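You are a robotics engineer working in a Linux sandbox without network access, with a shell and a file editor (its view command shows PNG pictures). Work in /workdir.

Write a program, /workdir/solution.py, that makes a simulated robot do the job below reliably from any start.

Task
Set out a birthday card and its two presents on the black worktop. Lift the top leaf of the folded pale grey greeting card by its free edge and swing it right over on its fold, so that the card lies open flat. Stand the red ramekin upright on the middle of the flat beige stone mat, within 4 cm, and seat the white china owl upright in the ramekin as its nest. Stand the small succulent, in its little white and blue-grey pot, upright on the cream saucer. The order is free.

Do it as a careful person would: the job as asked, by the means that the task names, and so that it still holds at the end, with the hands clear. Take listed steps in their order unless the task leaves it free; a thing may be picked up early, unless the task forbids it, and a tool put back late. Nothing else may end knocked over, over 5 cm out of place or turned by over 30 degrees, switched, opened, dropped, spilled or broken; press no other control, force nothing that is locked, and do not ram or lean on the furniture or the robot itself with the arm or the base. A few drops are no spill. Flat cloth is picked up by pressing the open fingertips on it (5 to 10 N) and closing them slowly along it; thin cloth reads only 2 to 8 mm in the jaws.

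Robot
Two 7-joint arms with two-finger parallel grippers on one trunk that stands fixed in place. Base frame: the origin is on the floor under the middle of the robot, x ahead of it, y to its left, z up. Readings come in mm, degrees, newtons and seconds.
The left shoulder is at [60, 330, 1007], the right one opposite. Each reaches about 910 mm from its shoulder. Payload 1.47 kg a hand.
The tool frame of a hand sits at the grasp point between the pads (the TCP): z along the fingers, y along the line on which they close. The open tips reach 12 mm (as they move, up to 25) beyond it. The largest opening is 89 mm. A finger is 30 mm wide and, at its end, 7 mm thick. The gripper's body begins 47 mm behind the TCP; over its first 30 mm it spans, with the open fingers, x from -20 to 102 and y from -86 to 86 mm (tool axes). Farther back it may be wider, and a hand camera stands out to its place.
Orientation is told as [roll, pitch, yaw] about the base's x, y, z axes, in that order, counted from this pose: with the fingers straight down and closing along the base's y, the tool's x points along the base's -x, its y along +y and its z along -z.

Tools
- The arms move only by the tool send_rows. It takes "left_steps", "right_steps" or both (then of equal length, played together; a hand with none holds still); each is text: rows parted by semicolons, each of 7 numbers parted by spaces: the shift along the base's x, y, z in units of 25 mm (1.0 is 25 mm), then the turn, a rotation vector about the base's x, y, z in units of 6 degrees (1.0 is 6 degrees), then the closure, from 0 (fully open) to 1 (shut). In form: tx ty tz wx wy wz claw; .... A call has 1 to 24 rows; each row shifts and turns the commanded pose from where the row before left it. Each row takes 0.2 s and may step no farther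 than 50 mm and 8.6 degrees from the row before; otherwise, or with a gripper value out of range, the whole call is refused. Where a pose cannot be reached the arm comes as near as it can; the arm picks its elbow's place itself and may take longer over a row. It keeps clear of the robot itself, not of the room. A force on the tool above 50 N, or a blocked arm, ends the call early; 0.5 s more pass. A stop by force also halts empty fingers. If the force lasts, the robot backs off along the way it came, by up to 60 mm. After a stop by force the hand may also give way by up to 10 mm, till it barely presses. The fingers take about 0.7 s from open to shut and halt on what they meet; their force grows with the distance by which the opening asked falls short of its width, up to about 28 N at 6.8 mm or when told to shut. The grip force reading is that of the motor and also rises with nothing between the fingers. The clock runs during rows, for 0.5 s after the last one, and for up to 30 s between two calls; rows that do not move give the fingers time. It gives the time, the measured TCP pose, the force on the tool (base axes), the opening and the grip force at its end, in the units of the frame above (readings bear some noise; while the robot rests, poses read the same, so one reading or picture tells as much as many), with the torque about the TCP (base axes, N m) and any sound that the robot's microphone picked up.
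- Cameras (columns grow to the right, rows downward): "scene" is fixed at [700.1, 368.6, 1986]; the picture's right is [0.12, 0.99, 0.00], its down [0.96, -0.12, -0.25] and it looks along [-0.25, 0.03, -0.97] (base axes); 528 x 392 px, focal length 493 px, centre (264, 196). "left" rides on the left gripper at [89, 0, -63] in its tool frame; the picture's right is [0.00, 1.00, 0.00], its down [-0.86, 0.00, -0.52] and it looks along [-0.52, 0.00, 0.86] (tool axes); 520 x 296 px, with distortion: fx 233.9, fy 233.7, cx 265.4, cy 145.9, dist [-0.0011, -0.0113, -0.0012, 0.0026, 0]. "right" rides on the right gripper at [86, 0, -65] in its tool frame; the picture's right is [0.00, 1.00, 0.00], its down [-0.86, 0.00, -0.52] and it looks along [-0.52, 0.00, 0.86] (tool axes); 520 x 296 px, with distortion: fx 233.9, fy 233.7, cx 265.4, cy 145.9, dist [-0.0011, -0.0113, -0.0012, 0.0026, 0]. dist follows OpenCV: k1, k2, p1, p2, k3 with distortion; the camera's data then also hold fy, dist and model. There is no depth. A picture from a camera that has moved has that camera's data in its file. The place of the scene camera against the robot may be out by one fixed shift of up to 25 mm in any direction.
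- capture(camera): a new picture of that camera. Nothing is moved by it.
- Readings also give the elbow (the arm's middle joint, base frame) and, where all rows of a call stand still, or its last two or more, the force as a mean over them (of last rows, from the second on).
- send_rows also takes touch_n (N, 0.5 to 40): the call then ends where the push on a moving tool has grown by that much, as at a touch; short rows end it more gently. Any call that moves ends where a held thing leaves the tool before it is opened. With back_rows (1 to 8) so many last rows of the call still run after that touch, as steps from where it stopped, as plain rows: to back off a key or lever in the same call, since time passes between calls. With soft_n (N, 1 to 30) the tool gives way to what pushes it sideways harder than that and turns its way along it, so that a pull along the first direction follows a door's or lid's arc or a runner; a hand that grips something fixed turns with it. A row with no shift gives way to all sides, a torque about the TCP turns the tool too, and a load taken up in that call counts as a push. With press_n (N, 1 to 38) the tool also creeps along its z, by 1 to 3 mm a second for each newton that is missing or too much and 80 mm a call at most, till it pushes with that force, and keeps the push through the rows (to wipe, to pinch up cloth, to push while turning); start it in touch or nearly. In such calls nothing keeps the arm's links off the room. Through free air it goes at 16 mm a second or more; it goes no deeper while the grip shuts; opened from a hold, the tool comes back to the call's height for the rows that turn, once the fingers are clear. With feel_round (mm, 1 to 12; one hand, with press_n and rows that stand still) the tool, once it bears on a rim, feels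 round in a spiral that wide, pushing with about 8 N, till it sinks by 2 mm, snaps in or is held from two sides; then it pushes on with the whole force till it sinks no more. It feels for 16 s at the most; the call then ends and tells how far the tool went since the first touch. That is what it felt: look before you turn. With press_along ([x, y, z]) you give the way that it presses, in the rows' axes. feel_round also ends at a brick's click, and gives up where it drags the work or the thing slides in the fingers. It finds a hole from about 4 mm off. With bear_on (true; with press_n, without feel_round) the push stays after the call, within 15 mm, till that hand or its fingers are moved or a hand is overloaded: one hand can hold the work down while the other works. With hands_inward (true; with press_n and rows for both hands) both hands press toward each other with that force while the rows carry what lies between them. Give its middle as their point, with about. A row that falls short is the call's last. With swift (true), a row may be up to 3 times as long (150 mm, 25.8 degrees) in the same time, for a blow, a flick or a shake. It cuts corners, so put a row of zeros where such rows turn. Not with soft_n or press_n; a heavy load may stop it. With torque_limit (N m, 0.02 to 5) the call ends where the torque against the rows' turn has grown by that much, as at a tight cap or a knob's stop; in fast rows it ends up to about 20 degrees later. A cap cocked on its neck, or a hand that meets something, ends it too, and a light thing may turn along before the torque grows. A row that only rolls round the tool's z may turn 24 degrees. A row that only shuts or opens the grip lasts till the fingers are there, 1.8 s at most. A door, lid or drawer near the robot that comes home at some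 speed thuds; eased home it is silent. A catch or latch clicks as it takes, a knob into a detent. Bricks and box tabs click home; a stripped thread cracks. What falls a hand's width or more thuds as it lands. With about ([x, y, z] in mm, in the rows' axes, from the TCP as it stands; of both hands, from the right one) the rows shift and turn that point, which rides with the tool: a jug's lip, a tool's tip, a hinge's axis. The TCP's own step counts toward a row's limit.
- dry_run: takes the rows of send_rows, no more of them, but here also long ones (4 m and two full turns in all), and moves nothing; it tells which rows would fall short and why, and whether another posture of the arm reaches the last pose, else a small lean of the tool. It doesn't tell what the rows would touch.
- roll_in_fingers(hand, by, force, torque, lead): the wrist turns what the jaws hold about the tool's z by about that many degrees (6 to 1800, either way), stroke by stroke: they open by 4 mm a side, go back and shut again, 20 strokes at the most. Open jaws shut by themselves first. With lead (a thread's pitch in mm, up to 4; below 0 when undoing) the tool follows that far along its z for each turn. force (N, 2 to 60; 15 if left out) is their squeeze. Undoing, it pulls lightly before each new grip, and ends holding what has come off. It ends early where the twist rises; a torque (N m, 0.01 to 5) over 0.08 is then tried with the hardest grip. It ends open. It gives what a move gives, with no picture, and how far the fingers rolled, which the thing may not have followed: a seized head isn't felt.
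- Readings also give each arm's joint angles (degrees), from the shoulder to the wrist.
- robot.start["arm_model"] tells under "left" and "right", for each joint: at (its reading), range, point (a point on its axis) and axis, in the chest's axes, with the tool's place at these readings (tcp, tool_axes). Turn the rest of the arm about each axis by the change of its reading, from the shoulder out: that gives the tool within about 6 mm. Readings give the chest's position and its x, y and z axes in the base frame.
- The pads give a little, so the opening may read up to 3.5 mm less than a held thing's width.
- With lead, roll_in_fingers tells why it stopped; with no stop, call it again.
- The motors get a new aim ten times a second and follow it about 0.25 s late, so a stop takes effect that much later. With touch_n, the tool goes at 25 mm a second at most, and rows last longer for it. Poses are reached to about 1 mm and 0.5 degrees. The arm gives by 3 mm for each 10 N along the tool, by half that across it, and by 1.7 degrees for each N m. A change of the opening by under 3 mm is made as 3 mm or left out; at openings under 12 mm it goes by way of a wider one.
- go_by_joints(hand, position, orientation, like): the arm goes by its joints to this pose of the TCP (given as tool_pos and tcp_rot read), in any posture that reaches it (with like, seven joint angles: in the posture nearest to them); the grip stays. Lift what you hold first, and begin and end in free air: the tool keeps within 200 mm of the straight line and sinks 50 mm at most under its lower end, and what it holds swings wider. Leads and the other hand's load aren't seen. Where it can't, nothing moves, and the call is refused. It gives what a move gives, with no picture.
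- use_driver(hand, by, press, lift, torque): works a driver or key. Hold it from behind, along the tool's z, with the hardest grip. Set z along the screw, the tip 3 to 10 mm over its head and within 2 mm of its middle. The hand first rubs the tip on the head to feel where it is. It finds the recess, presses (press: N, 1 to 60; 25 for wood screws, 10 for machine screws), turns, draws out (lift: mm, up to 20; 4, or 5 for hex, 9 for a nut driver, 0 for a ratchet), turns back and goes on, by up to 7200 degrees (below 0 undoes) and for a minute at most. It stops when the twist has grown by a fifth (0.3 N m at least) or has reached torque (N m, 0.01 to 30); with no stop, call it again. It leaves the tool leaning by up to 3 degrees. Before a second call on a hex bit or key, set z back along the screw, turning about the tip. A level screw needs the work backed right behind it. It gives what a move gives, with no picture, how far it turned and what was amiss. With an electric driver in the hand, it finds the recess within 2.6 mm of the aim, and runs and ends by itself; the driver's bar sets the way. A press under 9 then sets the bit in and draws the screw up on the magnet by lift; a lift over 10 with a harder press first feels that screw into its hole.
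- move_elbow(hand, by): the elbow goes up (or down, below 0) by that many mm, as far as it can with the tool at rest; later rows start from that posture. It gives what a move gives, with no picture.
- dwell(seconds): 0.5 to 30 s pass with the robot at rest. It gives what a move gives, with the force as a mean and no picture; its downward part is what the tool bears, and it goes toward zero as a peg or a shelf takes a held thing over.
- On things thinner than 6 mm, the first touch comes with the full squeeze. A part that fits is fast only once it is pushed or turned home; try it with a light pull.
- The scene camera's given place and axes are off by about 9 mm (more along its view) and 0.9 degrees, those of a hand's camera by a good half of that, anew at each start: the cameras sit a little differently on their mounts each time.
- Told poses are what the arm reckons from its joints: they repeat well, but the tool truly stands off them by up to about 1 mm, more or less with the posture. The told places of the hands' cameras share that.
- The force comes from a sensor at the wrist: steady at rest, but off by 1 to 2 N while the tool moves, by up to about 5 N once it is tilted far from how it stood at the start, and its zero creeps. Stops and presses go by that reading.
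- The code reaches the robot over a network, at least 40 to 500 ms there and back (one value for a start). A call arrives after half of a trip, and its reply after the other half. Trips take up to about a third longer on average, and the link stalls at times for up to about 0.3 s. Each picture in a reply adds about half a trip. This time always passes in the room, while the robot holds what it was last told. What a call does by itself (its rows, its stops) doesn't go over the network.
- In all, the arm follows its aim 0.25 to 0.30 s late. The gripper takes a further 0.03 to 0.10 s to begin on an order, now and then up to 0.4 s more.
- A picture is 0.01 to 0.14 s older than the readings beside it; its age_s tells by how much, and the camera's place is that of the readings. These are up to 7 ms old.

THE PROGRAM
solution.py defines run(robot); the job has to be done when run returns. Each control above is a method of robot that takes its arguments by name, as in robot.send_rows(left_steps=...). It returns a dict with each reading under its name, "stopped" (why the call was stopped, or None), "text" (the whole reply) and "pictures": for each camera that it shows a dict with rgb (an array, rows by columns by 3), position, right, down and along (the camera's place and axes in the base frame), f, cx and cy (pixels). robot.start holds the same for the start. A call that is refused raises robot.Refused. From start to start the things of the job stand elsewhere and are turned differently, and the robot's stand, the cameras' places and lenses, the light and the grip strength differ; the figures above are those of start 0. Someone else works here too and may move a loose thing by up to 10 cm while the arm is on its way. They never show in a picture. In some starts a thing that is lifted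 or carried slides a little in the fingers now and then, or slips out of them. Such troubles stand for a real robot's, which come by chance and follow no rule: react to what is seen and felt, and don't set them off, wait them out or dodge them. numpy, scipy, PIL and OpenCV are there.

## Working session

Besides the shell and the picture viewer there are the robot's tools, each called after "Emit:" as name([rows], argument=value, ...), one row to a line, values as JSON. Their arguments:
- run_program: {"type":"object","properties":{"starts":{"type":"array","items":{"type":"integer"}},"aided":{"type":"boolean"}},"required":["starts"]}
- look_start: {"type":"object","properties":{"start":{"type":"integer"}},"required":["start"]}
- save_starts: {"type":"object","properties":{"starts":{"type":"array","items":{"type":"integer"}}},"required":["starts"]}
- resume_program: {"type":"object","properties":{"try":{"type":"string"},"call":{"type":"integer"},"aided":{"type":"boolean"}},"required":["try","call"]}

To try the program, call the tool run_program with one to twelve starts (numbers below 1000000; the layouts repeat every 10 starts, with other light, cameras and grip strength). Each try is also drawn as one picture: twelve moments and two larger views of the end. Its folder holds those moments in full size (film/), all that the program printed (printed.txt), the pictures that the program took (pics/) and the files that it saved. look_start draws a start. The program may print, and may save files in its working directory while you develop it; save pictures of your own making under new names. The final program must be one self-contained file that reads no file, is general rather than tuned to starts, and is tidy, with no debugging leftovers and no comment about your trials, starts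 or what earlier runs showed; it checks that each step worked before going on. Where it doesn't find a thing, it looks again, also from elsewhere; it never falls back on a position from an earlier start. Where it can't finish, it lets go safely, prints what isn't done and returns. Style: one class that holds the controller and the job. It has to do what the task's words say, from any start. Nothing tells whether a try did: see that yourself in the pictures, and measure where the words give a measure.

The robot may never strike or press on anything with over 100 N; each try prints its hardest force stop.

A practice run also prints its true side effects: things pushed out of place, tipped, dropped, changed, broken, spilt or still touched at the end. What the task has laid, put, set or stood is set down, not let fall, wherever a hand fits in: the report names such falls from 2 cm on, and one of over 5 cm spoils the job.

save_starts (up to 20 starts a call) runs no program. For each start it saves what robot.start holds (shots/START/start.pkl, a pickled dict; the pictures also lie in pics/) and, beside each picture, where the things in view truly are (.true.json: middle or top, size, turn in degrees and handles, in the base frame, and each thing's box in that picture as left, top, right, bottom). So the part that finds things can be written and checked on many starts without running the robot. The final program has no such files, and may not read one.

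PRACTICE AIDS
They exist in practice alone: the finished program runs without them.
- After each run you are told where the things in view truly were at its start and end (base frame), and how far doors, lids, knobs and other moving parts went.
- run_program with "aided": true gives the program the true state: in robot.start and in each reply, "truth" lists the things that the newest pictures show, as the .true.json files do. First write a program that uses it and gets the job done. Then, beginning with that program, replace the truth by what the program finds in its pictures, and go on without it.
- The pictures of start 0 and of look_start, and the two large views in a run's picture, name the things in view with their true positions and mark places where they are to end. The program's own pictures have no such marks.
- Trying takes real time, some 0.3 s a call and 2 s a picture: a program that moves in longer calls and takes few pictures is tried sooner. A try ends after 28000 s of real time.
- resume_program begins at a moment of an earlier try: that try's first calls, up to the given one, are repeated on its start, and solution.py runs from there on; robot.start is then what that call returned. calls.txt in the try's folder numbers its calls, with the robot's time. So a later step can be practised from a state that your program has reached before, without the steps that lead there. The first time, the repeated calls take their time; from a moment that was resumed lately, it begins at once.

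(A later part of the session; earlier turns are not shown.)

Emit:
run_program(starts=[61020,61021,61022,61023,61024,61025,61026,61027,61028,61029,61037,61038], aided=false)

```text
start 61020: the program ran to its end; ended at 304 s after 171 calls; force stops 0; side effects: none; picture: runs/037_start61020/film.png
truly, at the start (base frame, mm): greeting card back leaf middle [400.0, 195.0, 951.0], turned to 31.9 degrees (shut 0.0, open 180.0); ramekin middle [405.0, 435.0, 933.0], turned 44.0 degrees; stone plant mat middle [540.0, 748.0, 914.0], turned 1.0 degrees; white china owl middle [672.0, 416.0, 958.0], turned -82.0 degrees; ramekin top [405.0, 435.0, 918.0], turned 44.0 degrees; small succulent middle [560.0, 390.0, 956.0], turned -124.0 degrees; saucer top [682.0, 184.0, 916.0], turned 166.0 degrees; greeting card middle [400.0, 207.0, 910.0], turned 0.0 degrees; front left hob knob middle [360.0, -205.0, 862.0], turned to 0.0 degrees (shut 0.0, open -270.0)
truly, at the end (base frame, mm): greeting card back leaf middle [403.0, 57.0, 910.0], turned to 180.0 degrees (shut 0.0, open 180.0); ramekin middle [540.0, 746.0, 941.0], turned 54.0 degrees; stone plant mat middle [540.0, 748.0, 914.0], turned 1.0 degrees; white china owl middle [538.0, 745.0, 974.0], turned -59.0 degrees; small succulent middle [682.0, 185.0, 963.0], turned -140.0 degrees; greeting card middle [402.0, 205.0, 910.0], turned 0.0 degrees; scone middle [688.0, -318.0, 985.0]; scone middle [743.0, -383.0, 1064.0]; scone middle [729.0, -346.0, 1024.0]; rear right hob knob middle [360.0, -345.0, 862.0], turned to 0.0 degrees (shut 0.0, open -270.0); rear left hob knob middle [360.0, -275.0, 862.0], turned to 0.0 degrees (shut 0.0, open -270.0); front right hob knob middle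 [360.0, -415.0, 862.0], turned to 0.0 degrees (shut 0.0, open -270.0); scone middle [728.0, -386.0, 985.0]; front left hob knob middle [360.0, -205.0, 862.0], turned to 0.0 degrees (shut 0.0, open -270.0); scone middle [754.0, -424.0, 1024.0]; scone middle [732.0, -465.0, 985.0]
truly, parts that move: greeting card back leaf turns from 0 (shut) to 180 (open) degrees: 31.9 at the start, 31.9 to 180 on the way, 180 at the end; front left hob knob turns from 0 (shut) to -270 (open) degrees: 0 at the start, 0 to 0 on the way, 0 at the end; rear right hob knob turns from 0 (shut) to -270 (open) degrees: 0 at the start, 0 to 0 on the way, 0 at the end; rear left hob knob turns from 0 (shut) to -270 (open) degrees: 0 at the start, 0 to 0 on the way, 0 at the end; front right hob knob turns from 0 (shut) to -270 (open) degrees: 0 at the start, 0 to 0 on the way, 0 at the end; star lamp button slides from 0 (shut) to 4 (open) mm: -0 at the start, -0 to -0 on the way, -0 at the end; left unit top drawer slides from 0 (shut) to 420 (open) mm: 0 at the start, 0 to 0 on the way, 0 at the end; left unit middle drawer slides from 0 (shut) to 420 (open) mm: 0 at the start, 0 to 0 on the way, 0 at the end
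All done.

start 61021: the program ran to its end; ended at 327 s after 180 calls; force stops 0; side effects: none; picture: runs/037_start61021/film.png
truly, at the start (base frame, mm): greeting card back leaf middle [400.0, 145.0, 951.0], turned to 31.9 degrees (shut 0.0, open 180.0); ramekin middle [398.0, 358.0, 933.0], turned 103.0 degrees; stone plant mat middle [532.0, 660.0, 914.0], turned -159.0 degrees; white china owl middle [533.0, 457.0, 958.0], turned -88.0 degrees; ramekin top [398.0, 358.0, 918.0], turned 103.0 degrees; small succulent middle [544.0, 308.0, 956.0], turned -143.0 degrees; saucer top [617.0, -29.0, 916.0], turned 58.0 degrees; greeting card middle [400.0, 157.0, 910.0], turned 0.0 degrees; saucer middle [617.0, -29.0, 920.0], turned 58.0 degrees; front left hob knob middle [360.0, -255.0, 862.0], turned to 0.0 degrees (shut 0.0, open -270.0); two-tone candle jar middle [777.0, 511.0, 965.0], turned -90.0 degrees
truly, at the end (base frame, mm): greeting card back leaf middle [400.0, 11.0, 910.0], turned to 180.0 degrees (shut 0.0, open 180.0); ramekin middle [530.0, 657.0, 941.0], turned 123.0 degrees; stone plant mat middle [532.0, 660.0, 914.0], turned -159.0 degrees; white china owl middle [530.0, 657.0, 974.0], turned -78.0 degrees; ramekin top [530.0, 657.0, 926.0], turned 123.0 degrees; small succulent middle [616.0, -27.0, 963.0], turned -173.0 degrees; saucer top [617.0, -29.0, 916.0], turned 58.0 degrees; scone middle [688.0, -368.0, 985.0]; greeting card middle [401.0, 159.0, 910.0], turned 0.0 degrees; rear left hob knob middle [360.0, -325.0, 862.0], turned to 0.0 degrees (shut 0.0, open -270.0); scone middle [743.0, -433.0, 1064.0]; rear right hob knob middle [360.0, -395.0, 862.0], turned to 0.0 degrees (shut 0.0, open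 -270.0); front left hob knob middle [360.0, -255.0, 862.0], turned to 0.0 degrees (shut 0.0, open -270.0); front right hob knob middle [360.0, -465.0, 862.0], turned to 0.0 degrees (shut 0.0, open -270.0); scone middle [728.0, -436.0, 985.0]; grey butter dish cover middle [765.0, -258.0, 1010.0], turned -88.0 degrees
truly, parts that move: greeting card back leaf turns from 0 (shut) to 180 (open) degrees: 31.9 at the start, 31.9 to 180 on the way, 180 at the end; front left hob knob turns from 0 (shut) to -270 (open) degrees: 0 at the start, 0 to 0 on the way, 0 at the end; rear left hob knob turns from 0 (shut) to -270 (open) degrees: 0 at the start, 0 to 0 on the way, 0 at the end; rear right hob knob turns from 0 (shut) to -270 (open) degrees: 0 at the start, 0 to 0 on the way, 0 at the end; front right hob knob turns from 0 (shut) to -270 (open) degrees: 0 at the start, 0 to 0 on the way, 0 at the end; left unit top drawer slides from 0 (shut) to 420 (open) mm: 0 at the start, 0 to 0 on the way, 0 at the end; left unit middle drawer slides from 0 (shut) to 420 (open) mm: 0 at the start, 0 to 0 on the way, 0 at the end
All done.

start 61022: the program ran to its end; ended at 371 s after 198 calls; force stops 0; side effects: none; picture: runs/037_start61022/film.png
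truly, at the start (base frame, mm): greeting card back leaf middle [400.0, 145.0, 951.0], turned to 31.9 degrees (shut 0.0, open 180.0); ramekin middle [476.0, 407.0, 933.0], turned -150.0 degrees; stone plant mat middle [552.0, 748.0, 914.0], turned 148.0 degrees; white china owl middle [613.0, 456.0, 958.0], turned -79.0 degrees; ramekin top [476.0, 407.0, 918.0], turned -150.0 degrees; small succulent middle [636.0, 343.0, 956.0], turned -139.0 degrees; saucer top [649.0, 63.0, 916.0], turned 18.0 degrees; greeting card middle [400.0, 157.0, 910.0], turned 0.0 degrees; saucer middle [649.0, 63.0, 920.0], turned 18.0 degrees
truly, at the end (base frame, mm): greeting card back leaf middle [400.0, 10.0, 910.0], turned to 180.0 degrees (shut 0.0, open 180.0); ramekin middle [552.0, 746.0, 941.0], turned -136.0 degrees; stone plant mat middle [552.0, 748.0, 914.0], turned 148.0 degrees; white china owl middle [552.0, 744.0, 974.0], turned -66.0 degrees; ramekin top [552.0, 746.0, 926.0], turned -136.0 degrees; small succulent middle [647.0, 62.0, 963.0], turned -164.0 degrees; scone middle [688.0, -368.0, 985.0]; greeting card middle [401.0, 158.0, 910.0], turned 0.0 degrees; scone middle [729.0, -396.0, 1024.0]; rear left hob knob middle [360.0, -325.0, 862.0], turned to 0.0 degrees (shut 0.0, open -270.0); scone middle [743.0, -433.0, 1064.0]; rear right hob knob middle [360.0, -395.0, 862.0], turned to 0.0 degrees (shut 0.0, open -270.0); front left hob knob middle [360.0, -255.0, 862.0], turned to 0.0 degrees (shut 0.0, open -270.0); front right hob knob middle [360.0, -465.0, 862.0], turned to 0.0 degrees (shut 0.0, open -270.0); scone middle [728.0, -436.0, 985.0]; grey butter dish cover middle [765.0, -258.0, 1010.0], turned -88.0 degrees
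truly, parts that move: greeting card back leaf turns from 0 (shut) to 180 (open) degrees: 31.9 at the start, 31.9 to 180 on the way, 180 at the end; rear left hob knob turns from 0 (shut) to -270 (open) degrees: 0 at the start, 0 to 0 on the way, 0 at the end; rear right hob knob turns from 0 (shut) to -270 (open) degrees: 0 at the start, 0 to 0 on the way, 0 at the end; front left hob knob turns from 0 (shut) to -270 (open) degrees: 0 at the start, 0 to 0 on the way, 0 at the end; front right hob knob turns from 0 (shut) to -270 (open) degrees: 0 at the start, 0 to 0 on the way, 0 at the end; star lamp button slides from 0 (shut) to 4 (open) mm: -0 at the start, -0 to -0 on the way, -0 at the end; left unit top drawer slides from 0 (shut) to 420 (open) mm: 0 at the start, 0 to 0 on the way, 0 at the end; left unit middle drawer slides from 0 (shut) to 420 (open) mm: 0 at the start, 0 to 0 on the way, 0 at the end
Trouble: the owl is no longer where it was
All done.

start 61023: the program ran to its end; ended at 291 s after 179 calls; force stops 0; side effects: none; picture: runs/037_start61023/film.png
truly, at the start (base frame, mm): greeting card back leaf middle [350.0, 145.0, 951.0], turned to 31.9 degrees (shut 0.0, open 180.0); ramekin middle [326.0, 316.0, 933.0], turned 58.0 degrees; stone plant mat middle [464.0, 651.0, 914.0], turned 103.0 degrees; white china owl middle [631.0, 456.0, 958.0], turned -5.0 degrees; ramekin top [326.0, 316.0, 918.0], turned 58.0 degrees; small succulent middle [522.0, 316.0, 956.0], turned -113.0 degrees; saucer top [627.0, -34.0, 916.0], turned -95.0 degrees; scone middle [638.0, -368.0, 985.0]; scone middle [679.0, -396.0, 1024.0]; rear left hob knob middle [310.0, -325.0, 862.0], turned to 0.0 degrees (shut 0.0,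 open -270.0); rear right hob knob middle [310.0, -395.0, 862.0], turned to 0.0 degrees (shut 0.0, open -270.0); front left hob knob middle [310.0, -255.0, 862.0], turned to 0.0 degrees (shut 0.0, open -270.0); scone middle [693.0, -433.0, 1064.0]; scone middle [678.0, -436.0, 985.0]; front right hob knob middle [310.0, -465.0, 862.0], turned to 0.0 degrees (shut 0.0, open -270.0); grey butter dish cover middle [715.0, -258.0, 1010.0], turned -88.0 degrees
truly, at the end (base frame, mm): greeting card back leaf middle [353.0, 11.0, 910.0], turned to 180.0 degrees (shut 0.0, open 180.0); ramekin middle [463.0, 651.0, 941.0], turned 86.0 degrees; stone plant mat middle [464.0, 651.0, 914.0], turned 103.0 degrees; white china owl middle [465.0, 655.0, 974.0], turned 10.0 degrees; ramekin top [463.0, 651.0, 926.0], turned 86.0 degrees; small succulent middle [625.0, -33.0, 963.0], turned -144.0 degrees; saucer top [627.0, -34.0, 916.0], turned -95.0 degrees; scone middle [638.0, -368.0, 985.0]; scone middle [679.0, -396.0, 1024.0]; scone middle [693.0, -433.0, 1064.0]; scone middle [678.0, -436.0, 985.0]; grey butter dish cover middle [715.0, -258.0, 1010.0], turned -88.0 degrees; greeting card middle [352.0, 159.0, 910.0], turned 0.0 degrees; scone middle [704.0, -474.0, 1024.0]; scone middle [718.0, -370.0, 985.0]; rear left hob knob middle [310.0, -325.0, 862.0], turned to 0.0 degrees (shut 0.0, open -270.0)
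truly, parts that move: greeting card back leaf turns from 0 (shut) to 180 (open) degrees: 31.9 at the start, 31.8 to 180 on the way, 180 at the end; rear left hob knob turns from 0 (shut) to -270 (open) degrees: 0 at the start, 0 to 0 on the way, 0 at the end; rear right hob knob turns from 0 (shut) to -270 (open) degrees: 0 at the start, 0 to 0 on the way, 0 at the end; front left hob knob turns from 0 (shut) to -270 (open) degrees: 0 at the start, 0 to 0 on the way, 0 at the end; front right hob knob turns from 0 (shut) to -270 (open) degrees: 0 at the start, 0 to 0 on the way, 0 at the end; left unit top drawer slides from 0 (shut) to 420 (open) mm: 0 at the start, 0 to 0 on the way, 0 at the end; star lamp button slides from 0 (shut) to 4 (open) mm: -0 at the start, -0 to -0 on the way, -0 at the end; left unit middle drawer slides from 0 (shut) to 420 (open) mm: 0 at the start, 0 to 0 on the way, 0 at the end
All done.

start 61024: the program ran to its end; ended at 334 s after 185 calls; force stops 0; side effects: none; picture: runs/037_start61024/film.png
truly, at the start (base frame, mm): greeting card back leaf middle [400.0, 195.0, 951.0], turned to 31.9 degrees (shut 0.0, open 180.0); ramekin middle [454.0, 468.0, 933.0], turned 129.0 degrees; stone plant mat middle [570.0, 798.0, 914.0], turned 15.0 degrees; white china owl middle [644.0, 514.0, 958.0], turned 93.0 degrees; ramekin top [454.0, 468.0, 918.0], turned 129.0 degrees; small succulent middle [537.0, 212.0, 956.0], turned -53.0 degrees; saucer top [525.0, 13.0, 916.0], turned -11.0 degrees; saucer middle [525.0, 13.0, 920.0], turned -11.0 degrees; greeting card middle [400.0, 207.0, 910.0], turned 0.0 degrees; front left hob knob middle [360.0, -205.0, 862.0], turned to 0.0 degrees (shut 0.0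, open -270.0); rear left hob knob middle [360.0, -275.0, 862.0], turned to 0.0 degrees (shut 0.0, open -270.0)
truly, at the end (base frame, mm): greeting card back leaf middle [394.0, 60.0, 910.0], turned to 180.0 degrees (shut 0.0, open 180.0); ramekin middle [574.0, 797.0, 941.0], turned 127.0 degrees; stone plant mat middle [570.0, 798.0, 914.0], turned 15.0 degrees; white china owl middle [571.0, 796.0, 974.0], turned 103.0 degrees; small succulent middle [526.0, 14.0, 963.0], turned -73.0 degrees; saucer top [525.0, 13.0, 916.0], turned -11.0 degrees; greeting card middle [394.0, 208.0, 910.0], turned 0.0 degrees; scone middle [688.0, -318.0, 985.0]; scone middle [743.0, -383.0, 1064.0]; scone middle [729.0, -346.0, 1024.0]; rear right hob knob middle [360.0, -345.0, 862.0], turned to 0.0 degrees (shut 0.0, open -270.0); rear left hob knob middle [360.0, -275.0, 862.0], turned to 0.0 degrees (shut 0.0, open -270.0); front right hob knob middle [360.0, -415.0, 862.0], turned to 0.0 degrees (shut 0.0, open -270.0); scone middle [728.0, -386.0, 985.0]; front left hob knob middle [360.0, -205.0, 862.0], turned to 0.0 degrees (shut 0.0, open -270.0); scone middle [754.0, -424.0, 1024.0]
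truly, parts that move: greeting card back leaf turns from 0 (shut) to 180 (open) degrees: 31.9 at the start, 31.3 to 180 on the way, 180 at the end; front left hob knob turns from 0 (shut) to -270 (open) degrees: 0 at the start, 0 to 0 on the way, 0 at the end; rear left hob knob turns from 0 (shut) to -270 (open) degrees: 0 at the start, 0 to 0 on the way, 0 at the end; rear right hob knob turns from 0 (shut) to -270 (open) degrees: 0 at the start, 0 to 0 on the way, 0 at the end; front right hob knob turns from 0 (shut) to -270 (open) degrees: 0 at the start, 0 to 0 on the way, 0 at the end; left unit top drawer slides from 0 (shut) to 420 (open) mm: 0 at the start, 0 to 0 on the way, 0 at the end; star lamp button slides from 0 (shut) to 4 (open) mm: -0 at the start, -0 to -0 on the way, -0 at the end; left unit middle drawer slides from 0 (shut) to 420 (open) mm: 0 at the start, 0 to 0 on the way, 0 at the end
All done.

start 61025: the program ran to its end; ended at 330 s after 174 calls; force stops 0; side effects: none; picture: runs/037_start61025/film.png
truly, at the start (base frame, mm): greeting card back leaf middle [400.0, 245.0, 951.0], turned to 31.9 degrees (shut 0.0, open 180.0); ramekin middle [426.0, 489.0, 933.0], turned -63.0 degrees; stone plant mat middle [341.0, 723.0, 914.0], turned 77.0 degrees; white china owl middle [616.0, 523.0, 958.0], turned -104.0 degrees; ramekin top [426.0, 489.0, 918.0], turned -63.0 degrees; small succulent middle [669.0, 416.0, 956.0], turned -179.0 degrees; saucer top [657.0, 211.0, 916.0], turned -172.0 degrees; front left hob knob middle [360.0, -155.0, 862.0], turned to 0.0 degrees (shut 0.0, open -270.0); greeting card middle [400.0, 257.0, 910.0], turned 0.0 degrees; rear left hob knob middle [360.0, -225.0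, 862.0], turned to 0.0 degrees (shut 0.0, open -270.0); rear right hob knob middle [360.0, -295.0, 862.0], turned to 0.0 degrees (shut 0.0, open -270.0); saucer middle [657.0, 211.0, 920.0], turned -172.0 degrees
truly, at the end (base frame, mm): greeting card back leaf middle [398.0, 110.0, 910.0], turned to 180.0 degrees (shut 0.0, open 180.0); ramekin middle [341.0, 721.0, 941.0], turned -63.0 degrees; stone plant mat middle [341.0, 723.0, 914.0], turned 77.0 degrees; white china owl middle [342.0, 722.0, 974.0], turned -99.0 degrees; small succulent middle [657.0, 211.0, 963.0], turned 161.0 degrees; greeting card middle [398.0, 259.0, 910.0], turned 0.0 degrees; scone middle [743.0, -333.0, 1064.0]; scone middle [688.0, -268.0, 985.0]; scone middle [729.0, -296.0, 1024.0]; front right hob knob middle [360.0, -365.0, 862.0], turned to 0.0 degrees (shut 0.0, open -270.0); rear right hob knob middle [360.0, -295.0, 862.0], turned to 0.0 degrees (shut 0.0, open -270.0); scone middle [728.0, -336.0, 985.0]; rear left hob knob middle [360.0, -225.0, 862.0], turned to 0.0 degrees (shut 0.0, open -270.0); scone middle [754.0, -374.0, 1024.0]; top left oven knob middle [360.0, -455.0, 862.0], turned to 0.0 degrees (shut 0.0, open 270.0); scone middle [732.0, -415.0, 985.0]
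truly, parts that move: greeting card back leaf turns from 0 (shut) to 180 (open) degrees: 31.9 at the start, 31.9 to 180 on the way, 180 at the end; front left hob knob turns from 0 (shut) to -270 (open) degrees: 0 at the start, 0 to 0 on the way, 0 at the end; rear left hob knob turns from 0 (shut) to -270 (open) degrees: 0 at the start, 0 to 0 on the way, 0 at the end; rear right hob knob turns from 0 (shut) to -270 (open) degrees: 0 at the start, 0 to 0 on the way, 0 at the end; front right hob knob turns from 0 (shut) to -270 (open) degrees: 0 at the start, 0 to 0 on the way, 0 at the end; top left oven knob turns from 0 (shut) to 270 (open) degrees: 0 at the start, 0 to 0 on the way, 0 at the end; left unit top drawer slides from 0 (shut) to 420 (open) mm: 0 at the start, 0 to 0 on the way, 0 at the end; star lamp button slides from 0 (shut) to 4 (open) mm: -0 at the start, -0 to -0 on the way, -0 at the end
All done.

start 61026: the program ran to its end; ended at 282 s after 165 calls; force stops 0; side effects: none; picture: runs/037_start61026/film.png
truly, at the start (base frame, mm): greeting card back leaf middle [450.0, 195.0, 951.0], turned to 31.9 degrees (shut 0.0, open 180.0); ramekin middle [433.0, 464.0, 933.0], turned -164.0 degrees; stone plant mat middle [342.0, 651.0, 914.0], turned -159.0 degrees; white china owl middle [558.0, 452.0, 958.0], turned 159.0 degrees; ramekin top [433.0, 464.0, 918.0], turned -164.0 degrees; small succulent middle [704.0, 395.0, 956.0], turned 90.0 degrees; saucer top [661.0, 237.0, 916.0], turned 34.0 degrees; greeting card middle [450.0, 207.0, 910.0], turned 0.0 degrees; front left hob knob middle [410.0, -205.0, 862.0], turned to 0.0 degrees (shut 0.0, open -270.0); rear left hob knob middle [410.0, -275.0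, 862.0], turned to 0.0 degrees (shut 0.0, open -270.0); saucer middle [661.0, 237.0, 920.0], turned 34.0 degrees; rear right hob knob middle [410.0, -345.0, 862.0], turned to 0.0 degrees (shut 0.0, open -270.0)
truly, at the end (base frame, mm): greeting card back leaf middle [453.0, 61.0, 910.0], turned to 180.0 degrees (shut 0.0, open 180.0); ramekin middle [342.0, 650.0, 941.0], turned -159.0 degrees; stone plant mat middle [342.0, 651.0, 914.0], turned -159.0 degrees; white china owl middle [342.0, 647.0, 974.0], turned 169.0 degrees; small succulent middle [661.0, 237.0, 963.0], turned 75.0 degrees; greeting card middle [453.0, 209.0, 910.0], turned 0.0 degrees; rear right hob knob middle [410.0, -345.0, 862.0], turned to 0.0 degrees (shut 0.0, open -270.0); rear left hob knob middle [410.0, -275.0, 862.0], turned to 0.0 degrees (shut 0.0, open -270.0); front right hob knob middle [410.0, -415.0, 862.0], turned to 0.0 degrees (shut 0.0, open -270.0); front left hob knob middle [410.0, -205.0, 862.0], turned to 0.0 degrees (shut 0.0, open -270.0); scone middle [738.0, -318.0, 985.0]; saucer middle [661.0, 237.0, 920.0], turned 34.0 degrees; top left oven knob middle [410.0, -505.0, 862.0], turned to 0.0 degrees (shut 0.0, open 270.0); scone middle [779.0, -346.0, 1024.0]; scone middle [778.0, -386.0, 985.0]; bottom left oven knob middle [410.0, -575.0, 862.0], turned to 0.0 degrees (shut 0.0, open 270.0)
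truly, parts that move: greeting card back leaf turns from 0 (shut) to 180 (open) degrees: 31.9 at the start, 31.9 to 180 on the way, 180 at the end; front left hob knob turns from 0 (shut) to -270 (open) degrees: 0 at the start, 0 to 0 on the way, 0 at the end; rear left hob knob turns from 0 (shut) to -270 (open) degrees: 0 at the start, 0 to 0 on the way, 0 at the end; rear right hob knob turns from 0 (shut) to -270 (open) degrees: 0 at the start, 0 to 0 on the way, 0 at the end; front right hob knob turns from 0 (shut) to -270 (open) degrees: 0 at the start, 0 to 0 on the way, 0 at the end; top left oven knob turns from 0 (shut) to 270 (open) degrees: 0 at the start, 0 to 0 on the way, 0 at the end; bottom left oven knob turns from 0 (shut) to 270 (open) degrees: 0 at the start, 0 to 0 on the way, 0 at the end; left unit top drawer slides from 0 (shut) to 420 (open) mm: 0 at the start, 0 to 0 on the way, 0 at the end
All done.

start 61027: the program ran to its end; ended at 338 s after 204 calls; force stops 0; side effects: none; picture: runs/037_start61027/film.png
truly, at the start (base frame, mm): greeting card back leaf middle [450.0, 145.0, 951.0], turned to 31.9 degrees (shut 0.0, open 180.0); ramekin middle [474.0, 419.0, 933.0], turned -47.0 degrees; stone plant mat middle [479.0, 677.0, 914.0], turned -150.0 degrees; white china owl middle [633.0, 412.0, 958.0], turned -78.0 degrees; ramekin top [474.0, 419.0, 918.0], turned -47.0 degrees; small succulent middle [720.0, 246.0, 956.0], turned -108.0 degrees; saucer top [643.0, 27.0, 916.0], turned 62.0 degrees; greeting card middle [450.0, 157.0, 910.0], turned 0.0 degrees; saucer middle [643.0, 27.0, 920.0], turned 62.0 degrees; front left hob knob middle [410.0, -255.0, 862.0], turned to 0.0 degrees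 (shut 0.0, open -270.0); rear left hob knob middle [410.0, -325.0, 862.0], turned to 0.0 degrees (shut 0.0, open -270.0)
truly, at the end (base frame, mm): greeting card back leaf middle [452.0, 7.0, 910.0], turned to 180.0 degrees (shut 0.0, open 180.0); ramekin middle [478.0, 676.0, 941.0], turned -34.0 degrees; stone plant mat middle [479.0, 677.0, 914.0], turned -150.0 degrees; white china owl middle [476.0, 675.0, 974.0], turned -61.0 degrees; ramekin top [478.0, 676.0, 926.0], turned -34.0 degrees; small succulent middle [645.0, 28.0, 963.0], turned -133.0 degrees; saucer top [643.0, 27.0, 916.0], turned 62.0 degrees; rear left hob knob middle [410.0, -325.0, 862.0], turned to 0.0 degrees (shut 0.0, open -270.0); greeting card middle [452.0, 155.0, 910.0], turned 0.0 degrees; rear right hob knob middle [410.0, -395.0, 862.0], turned to 0.0 degrees (shut 0.0, open -270.0); front left hob knob middle [410.0, -255.0, 862.0], turned to 0.0 degrees (shut 0.0, open -270.0); front right hob knob middle [410.0, -465.0, 862.0], turned to 0.0 degrees (shut 0.0, open -270.0); scone middle [738.0, -368.0, 985.0]; scone middle [779.0, -396.0, 1024.0]; top left oven knob middle [410.0, -555.0, 862.0], turned to 0.0 degrees (shut 0.0, open 270.0); grey butter dish cover middle [815.0, -258.0, 1010.0], turned -88.0 degrees
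truly, parts that move: greeting card back leaf turns from 0 (shut) to 180 (open) degrees: 31.9 at the start, 31.9 to 180 on the way, 180 at the end; front left hob knob turns from 0 (shut) to -270 (open) degrees: 0 at the start, 0 to 0 on the way, 0 at the end; rear left hob knob turns from 0 (shut) to -270 (open) degrees: 0 at the start, 0 to 0 on the way, 0 at the end; rear right hob knob turns from 0 (shut) to -270 (open) degrees: 0 at the start, 0 to 0 on the way, 0 at the end; front right hob knob turns from 0 (shut) to -270 (open) degrees: 0 at the start, 0 to 0 on the way, 0 at the end; top left oven knob turns from 0 (shut) to 270 (open) degrees: 0 at the start, 0 to 0 on the way, 0 at the end; left unit top drawer slides from 0 (shut) to 420 (open) mm: 0 at the start, 0 to 0 on the way, 0 at the end; star lamp button slides from 0 (shut) to 4 (open) mm: -0 at the start, -0 to -0 on the way, -0 at the end
Trouble: the succulent slid in the fingers
All done.

start 61028: the program ran to its end; ended at 300 s after 177 calls; force stops 0; side effects: none; picture: runs/037_start61028/film.png
truly, at the start (base frame, mm): greeting card back leaf middle [400.0, 195.0, 951.0], turned to 31.9 degrees (shut 0.0, open 180.0); ramekin middle [365.0, 375.0, 933.0], turned 75.0 degrees; stone plant mat middle [604.0, 716.0, 914.0], turned -110.0 degrees; white china owl middle [673.0, 504.0, 958.0], turned -85.0 degrees; ramekin top [365.0, 375.0, 918.0], turned 75.0 degrees; small succulent middle [568.0, 341.0, 956.0], turned 21.0 degrees; saucer top [675.0, 107.0, 916.0], turned 39.0 degrees; greeting card middle [400.0, 207.0, 910.0], turned 0.0 degrees; front left hob knob middle [360.0, -205.0, 862.0], turned to 0.0 degrees (shut 0.0, open -270.0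); rear left hob knob middle [360.0, -275.0, 862.0], turned to 0.0 degrees (shut 0.0, open -270.0)
truly, at the end (base frame, mm): greeting card back leaf middle [402.0, 60.0, 910.0], turned to 180.0 degrees (shut 0.0, open 180.0); ramekin middle [604.0, 715.0, 941.0], turned 67.0 degrees; stone plant mat middle [604.0, 716.0, 914.0], turned -110.0 degrees; white china owl middle [602.0, 715.0, 974.0], turned -75.0 degrees; small succulent middle [675.0, 107.0, 963.0], turned 0.0 degrees; greeting card middle [402.0, 208.0, 910.0], turned 0.0 degrees; scone middle [688.0, -318.0, 985.0]; scone middle [729.0, -346.0, 1024.0]; rear right hob knob middle [360.0, -345.0, 862.0], turned to 0.0 degrees (shut 0.0, open -270.0); rear left hob knob middle [360.0, -275.0, 862.0], turned to 0.0 degrees (shut 0.0, open -270.0); front right hob knob middle [360.0, -415.0, 862.0], turned to 0.0 degrees (shut 0.0, open -270.0); scone middle [728.0, -386.0, 985.0]; front left hob knob middle [360.0, -205.0, 862.0], turned to 0.0 degrees (shut 0.0, open -270.0); scone middle [754.0, -424.0, 1024.0]; scone middle [732.0, -465.0, 985.0]; top left oven knob middle [360.0, -505.0, 862.0], turned to 0.0 degrees (shut 0.0, open 270.0)
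truly, parts that move: greeting card back leaf turns from 0 (shut) to 180 (open) degrees: 31.9 at the start, 31.7 to 180 on the way, 180 at the end; front left hob knob turns from 0 (shut) to -270 (open) degrees: 0 at the start, 0 to 0 on the way, 0 at the end; rear left hob knob turns from 0 (shut) to -270 (open) degrees: 0 at the start, 0 to 0 on the way, 0 at the end; rear right hob knob turns from 0 (shut) to -270 (open) degrees: 0 at the start, 0 to 0 on the way, 0 at the end; front right hob knob turns from 0 (shut) to -270 (open) degrees: 0 at the start, 0 to 0 on the way, 0 at the end; left unit top drawer slides from 0 (shut) to 420 (open) mm: 0 at the start, 0 to 0 on the way, 0 at the end; left unit middle drawer slides from 0 (shut) to 420 (open) mm: 0 at the start, 0 to 0 on the way, 0 at the end; top left oven knob turns from 0 (shut) to 270 (open) degrees: 0 at the start, 0 to 0 on the way, 0 at the end
All done.

start 61029: the program ran to its end; ended at 345 s after 174 calls; force stops 0; side effects: none; picture: runs/037_start61029/film.png
truly, at the start (base frame, mm): greeting card back leaf middle [400.0, 195.0, 951.0], turned to 31.9 degrees (shut 0.0, open 180.0); ramekin middle [355.0, 439.0, 933.0], turned -84.0 degrees; stone plant mat middle [294.0, 657.0, 914.0], turned -134.0 degrees; white china owl middle [613.0, 461.0, 958.0], turned 170.0 degrees; ramekin top [355.0, 439.0, 918.0], turned -84.0 degrees; small succulent middle [572.0, 194.0, 956.0], turned -89.0 degrees; saucer top [533.0, 12.0, 916.0], turned -98.0 degrees; saucer middle [533.0, 12.0, 920.0], turned -98.0 degrees; greeting card middle [400.0, 207.0, 910.0], turned 0.0 degrees; front left hob knob middle [360.0, -205.0, 862.0], turned to 0.0 degrees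 (shut 0.0, open -270.0); rear left hob knob middle [360.0, -275.0, 862.0], turned to 0.0 degrees (shut 0.0, open -270.0); left unit top drawer middle [555.0, 243.0, 764.0], slid to 0.0 (shut 0.0, open 420.0)
truly, at the end (base frame, mm): greeting card back leaf middle [403.0, 57.0, 910.0], turned to 180.0 degrees (shut 0.0, open 180.0); ramekin middle [296.0, 655.0, 941.0], turned -80.0 degrees; stone plant mat middle [294.0, 657.0, 914.0], turned -134.0 degrees; white china owl middle [295.0, 656.0, 974.0], turned -179.0 degrees; small succulent middle [534.0, 12.0, 963.0], turned -108.0 degrees; saucer top [533.0, 12.0, 916.0], turned -98.0 degrees; greeting card middle [404.0, 205.0, 910.0], turned 0.0 degrees; scone middle [688.0, -318.0, 985.0]; scone middle [743.0, -383.0, 1064.0]; scone middle [729.0, -346.0, 1024.0]; rear right hob knob middle [360.0, -345.0, 862.0], turned to 0.0 degrees (shut 0.0, open -270.0); rear left hob knob middle [360.0, -275.0, 862.0], turned to 0.0 degrees (shut 0.0, open -270.0); front right hob knob middle [360.0, -415.0, 862.0], turned to 0.0 degrees (shut 0.0, open -270.0); scone middle [728.0, -386.0, 985.0]; front left hob knob middle [360.0, -205.0, 862.0], turned to 0.0 degrees (shut 0.0, open -270.0); scone middle [732.0, -464.0, 985.0]
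truly, parts that move: greeting card back leaf turns from 0 (shut) to 180 (open) degrees: 31.9 at the start, 31.9 to 180 on the way, 180 at the end; front left hob knob turns from 0 (shut) to -270 (open) degrees: 0 at the start, 0 to 0 on the way, 0 at the end; rear left hob knob turns from 0 (shut) to -270 (open) degrees: 0 at the start, 0 to 0 on the way, 0 at the end; left unit top drawer slides from 0 (shut) to 420 (open) mm: 0 at the start, 0 to 0 on the way, 0 at the end; rear right hob knob turns from 0 (shut) to -270 (open) degrees: 0 at the start, 0 to 0 on the way, 0 at the end; front right hob knob turns from 0 (shut) to -270 (open) degrees: 0 at the start, 0 to 0 on the way, 0 at the end; top left oven knob turns from 0 (shut) to 270 (open) degrees: 0 at the start, 0 to 0 on the way, 0 at the end; star lamp button slides from 0 (shut) to 4 (open) mm: -0 at the start, -0 to -0 on the way, -0 at the end
All done.

start 61037: the program ran to its end; ended at 326 s after 176 calls; force stops 0; side effects: none; picture: runs/037_start61037/film.png
truly, at the start (base frame, mm): greeting card back leaf middle [450.0, 145.0, 951.0], turned to 31.9 degrees (shut 0.0, open 180.0); ramekin middle [474.0, 419.0, 933.0], turned -47.0 degrees; stone plant mat middle [479.0, 677.0, 914.0], turned -150.0 degrees; white china owl middle [633.0, 412.0, 958.0], turned -78.0 degrees; ramekin top [474.0, 419.0, 918.0], turned -47.0 degrees; small succulent middle [720.0, 246.0, 956.0], turned -108.0 degrees; saucer top [643.0, 27.0, 916.0], turned 62.0 degrees; greeting card middle [450.0, 157.0, 910.0], turned 0.0 degrees; saucer middle [643.0, 27.0, 920.0], turned 62.0 degrees; front left hob knob middle [410.0, -255.0, 862.0], turned to 0.0 degrees (shut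 0.0, open -270.0)
truly, at the end (base frame, mm): greeting card back leaf middle [448.0, 8.0, 910.0], turned to 180.0 degrees (shut 0.0, open 180.0); ramekin middle [479.0, 675.0, 941.0], turned -35.0 degrees; stone plant mat middle [479.0, 677.0, 914.0], turned -150.0 degrees; white china owl middle [478.0, 676.0, 974.0], turned -61.0 degrees; ramekin top [479.0, 675.0, 926.0], turned -35.0 degrees; small succulent middle [643.0, 27.0, 963.0], turned -129.0 degrees; greeting card middle [449.0, 157.0, 910.0], turned 0.0 degrees; rear left hob knob middle [410.0, -325.0, 862.0], turned to 0.0 degrees (shut 0.0, open -270.0); rear right hob knob middle [410.0, -395.0, 862.0], turned to 0.0 degrees (shut 0.0, open -270.0); front left hob knob middle [410.0, -255.0, 862.0], turned to 0.0 degrees (shut 0.0, open -270.0); front right hob knob middle [410.0, -465.0, 862.0], turned to 0.0 degrees (shut 0.0, open -270.0); scone middle [738.0, -368.0, 985.0]; scone middle [779.0, -396.0, 1024.0]; scone middle [793.0, -433.0, 1064.0]; top left oven knob middle [410.0, -555.0, 862.0], turned to 0.0 degrees (shut 0.0, open 270.0); scone middle [778.0, -436.0, 985.0]
truly, parts that move: greeting card back leaf turns from 0 (shut) to 180 (open) degrees: 31.9 at the start, 31.9 to 180 on the way, 180 at the end; front left hob knob turns from 0 (shut) to -270 (open) degrees: 0 at the start, 0 to 0 on the way, 0 at the end; rear left hob knob turns from 0 (shut) to -270 (open) degrees: 0 at the start, 0 to 0 on the way, 0 at the end; rear right hob knob turns from 0 (shut) to -270 (open) degrees: 0 at the start, 0 to 0 on the way, 0 at the end; front right hob knob turns from 0 (shut) to -270 (open) degrees: 0 at the start, 0 to 0 on the way, 0 at the end; top left oven knob turns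 from 0 (shut) to 270 (open) degrees: 0 at the start, 0 to 0 on the way, 0 at the end; star lamp button slides from 0 (shut) to 4 (open) mm: -0 at the start, -0 to -0 on the way, -0 at the end; left unit top drawer slides from 0 (shut) to 420 (open) mm: 0 at the start, 0 to 0 on the way, 0 at the end
All done.

start 61038: the program ran to its end; ended at 283 s after 173 calls; force stops 0; side effects: none; picture: runs/037_start61038/film.png
truly, at the start (base frame, mm): greeting card back leaf middle [400.0, 195.0, 951.0], turned to 31.9 degrees (shut 0.0, open 180.0); ramekin middle [365.0, 375.0, 933.0], turned 75.0 degrees; stone plant mat middle [604.0, 716.0, 914.0], turned -110.0 degrees; white china owl middle [673.0, 504.0, 958.0], turned -85.0 degrees; ramekin top [365.0, 375.0, 918.0], turned 75.0 degrees; small succulent middle [568.0, 341.0, 956.0], turned 21.0 degrees; saucer top [675.0, 107.0, 916.0], turned 39.0 degrees; greeting card middle [400.0, 207.0, 910.0], turned 0.0 degrees; front left hob knob middle [360.0, -205.0, 862.0], turned to 0.0 degrees (shut 0.0, open -270.0)
truly, at the end (base frame, mm): greeting card back leaf middle [401.0, 60.0, 910.0], turned to 180.0 degrees (shut 0.0, open 180.0); ramekin middle [604.0, 714.0, 941.0], turned 69.0 degrees; stone plant mat middle [604.0, 716.0, 914.0], turned -110.0 degrees; white china owl middle [605.0, 714.0, 974.0], turned -76.0 degrees; small succulent middle [673.0, 108.0, 963.0], turned 0.0 degrees; greeting card middle [400.0, 208.0, 910.0], turned 0.0 degrees; scone middle [688.0, -318.0, 985.0]; scone middle [743.0, -383.0, 1064.0]; scone middle [729.0, -346.0, 1024.0]; rear right hob knob middle [360.0, -345.0, 862.0], turned to 0.0 degrees (shut 0.0, open -270.0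); rear left hob knob middle [360.0, -275.0, 862.0], turned to 0.0 degrees (shut 0.0, open -270.0); front right hob knob middle [360.0, -415.0, 862.0], turned to 0.0 degrees (shut 0.0, open -270.0); scone middle [728.0, -386.0, 985.0]; front left hob knob middle [360.0, -205.0, 862.0], turned to 0.0 degrees (shut 0.0, open -270.0); scone middle [732.0, -465.0, 985.0]; top left oven knob middle [360.0, -505.0, 862.0], turned to 0.0 degrees (shut 0.0, open 270.0)
truly, parts that move: greeting card back leaf turns from 0 (shut) to 180 (open) degrees: 31.9 at the start, 31.9 to 180 on the way, 180 at the end; front left hob knob turns from 0 (shut) to -270 (open) degrees: 0 at the start, 0 to 0 on the way, 0 at the end; rear right hob knob turns from 0 (shut) to -270 (open) degrees: 0 at the start, 0 to 0 on the way, 0 at the end; rear left hob knob turns from 0 (shut) to -270 (open) degrees: 0 at the start, 0 to 0 on the way, 0 at the end; front right hob knob turns from 0 (shut) to -270 (open) degrees: 0 at the start, 0 to 0 on the way, 0 at the end; left unit top drawer slides from 0 (shut) to 420 (open) mm: 0 at the start, 0 to 0 on the way, 0 at the end; star lamp button slides from 0 (shut) to 4 (open) mm: -0 at the start, -0 to -0 on the way, -0 at the end; left unit middle drawer slides from 0 (shut) to 420 (open) mm: 0 at the start, 0 to 0 on the way, 0 at the end
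All done.
```

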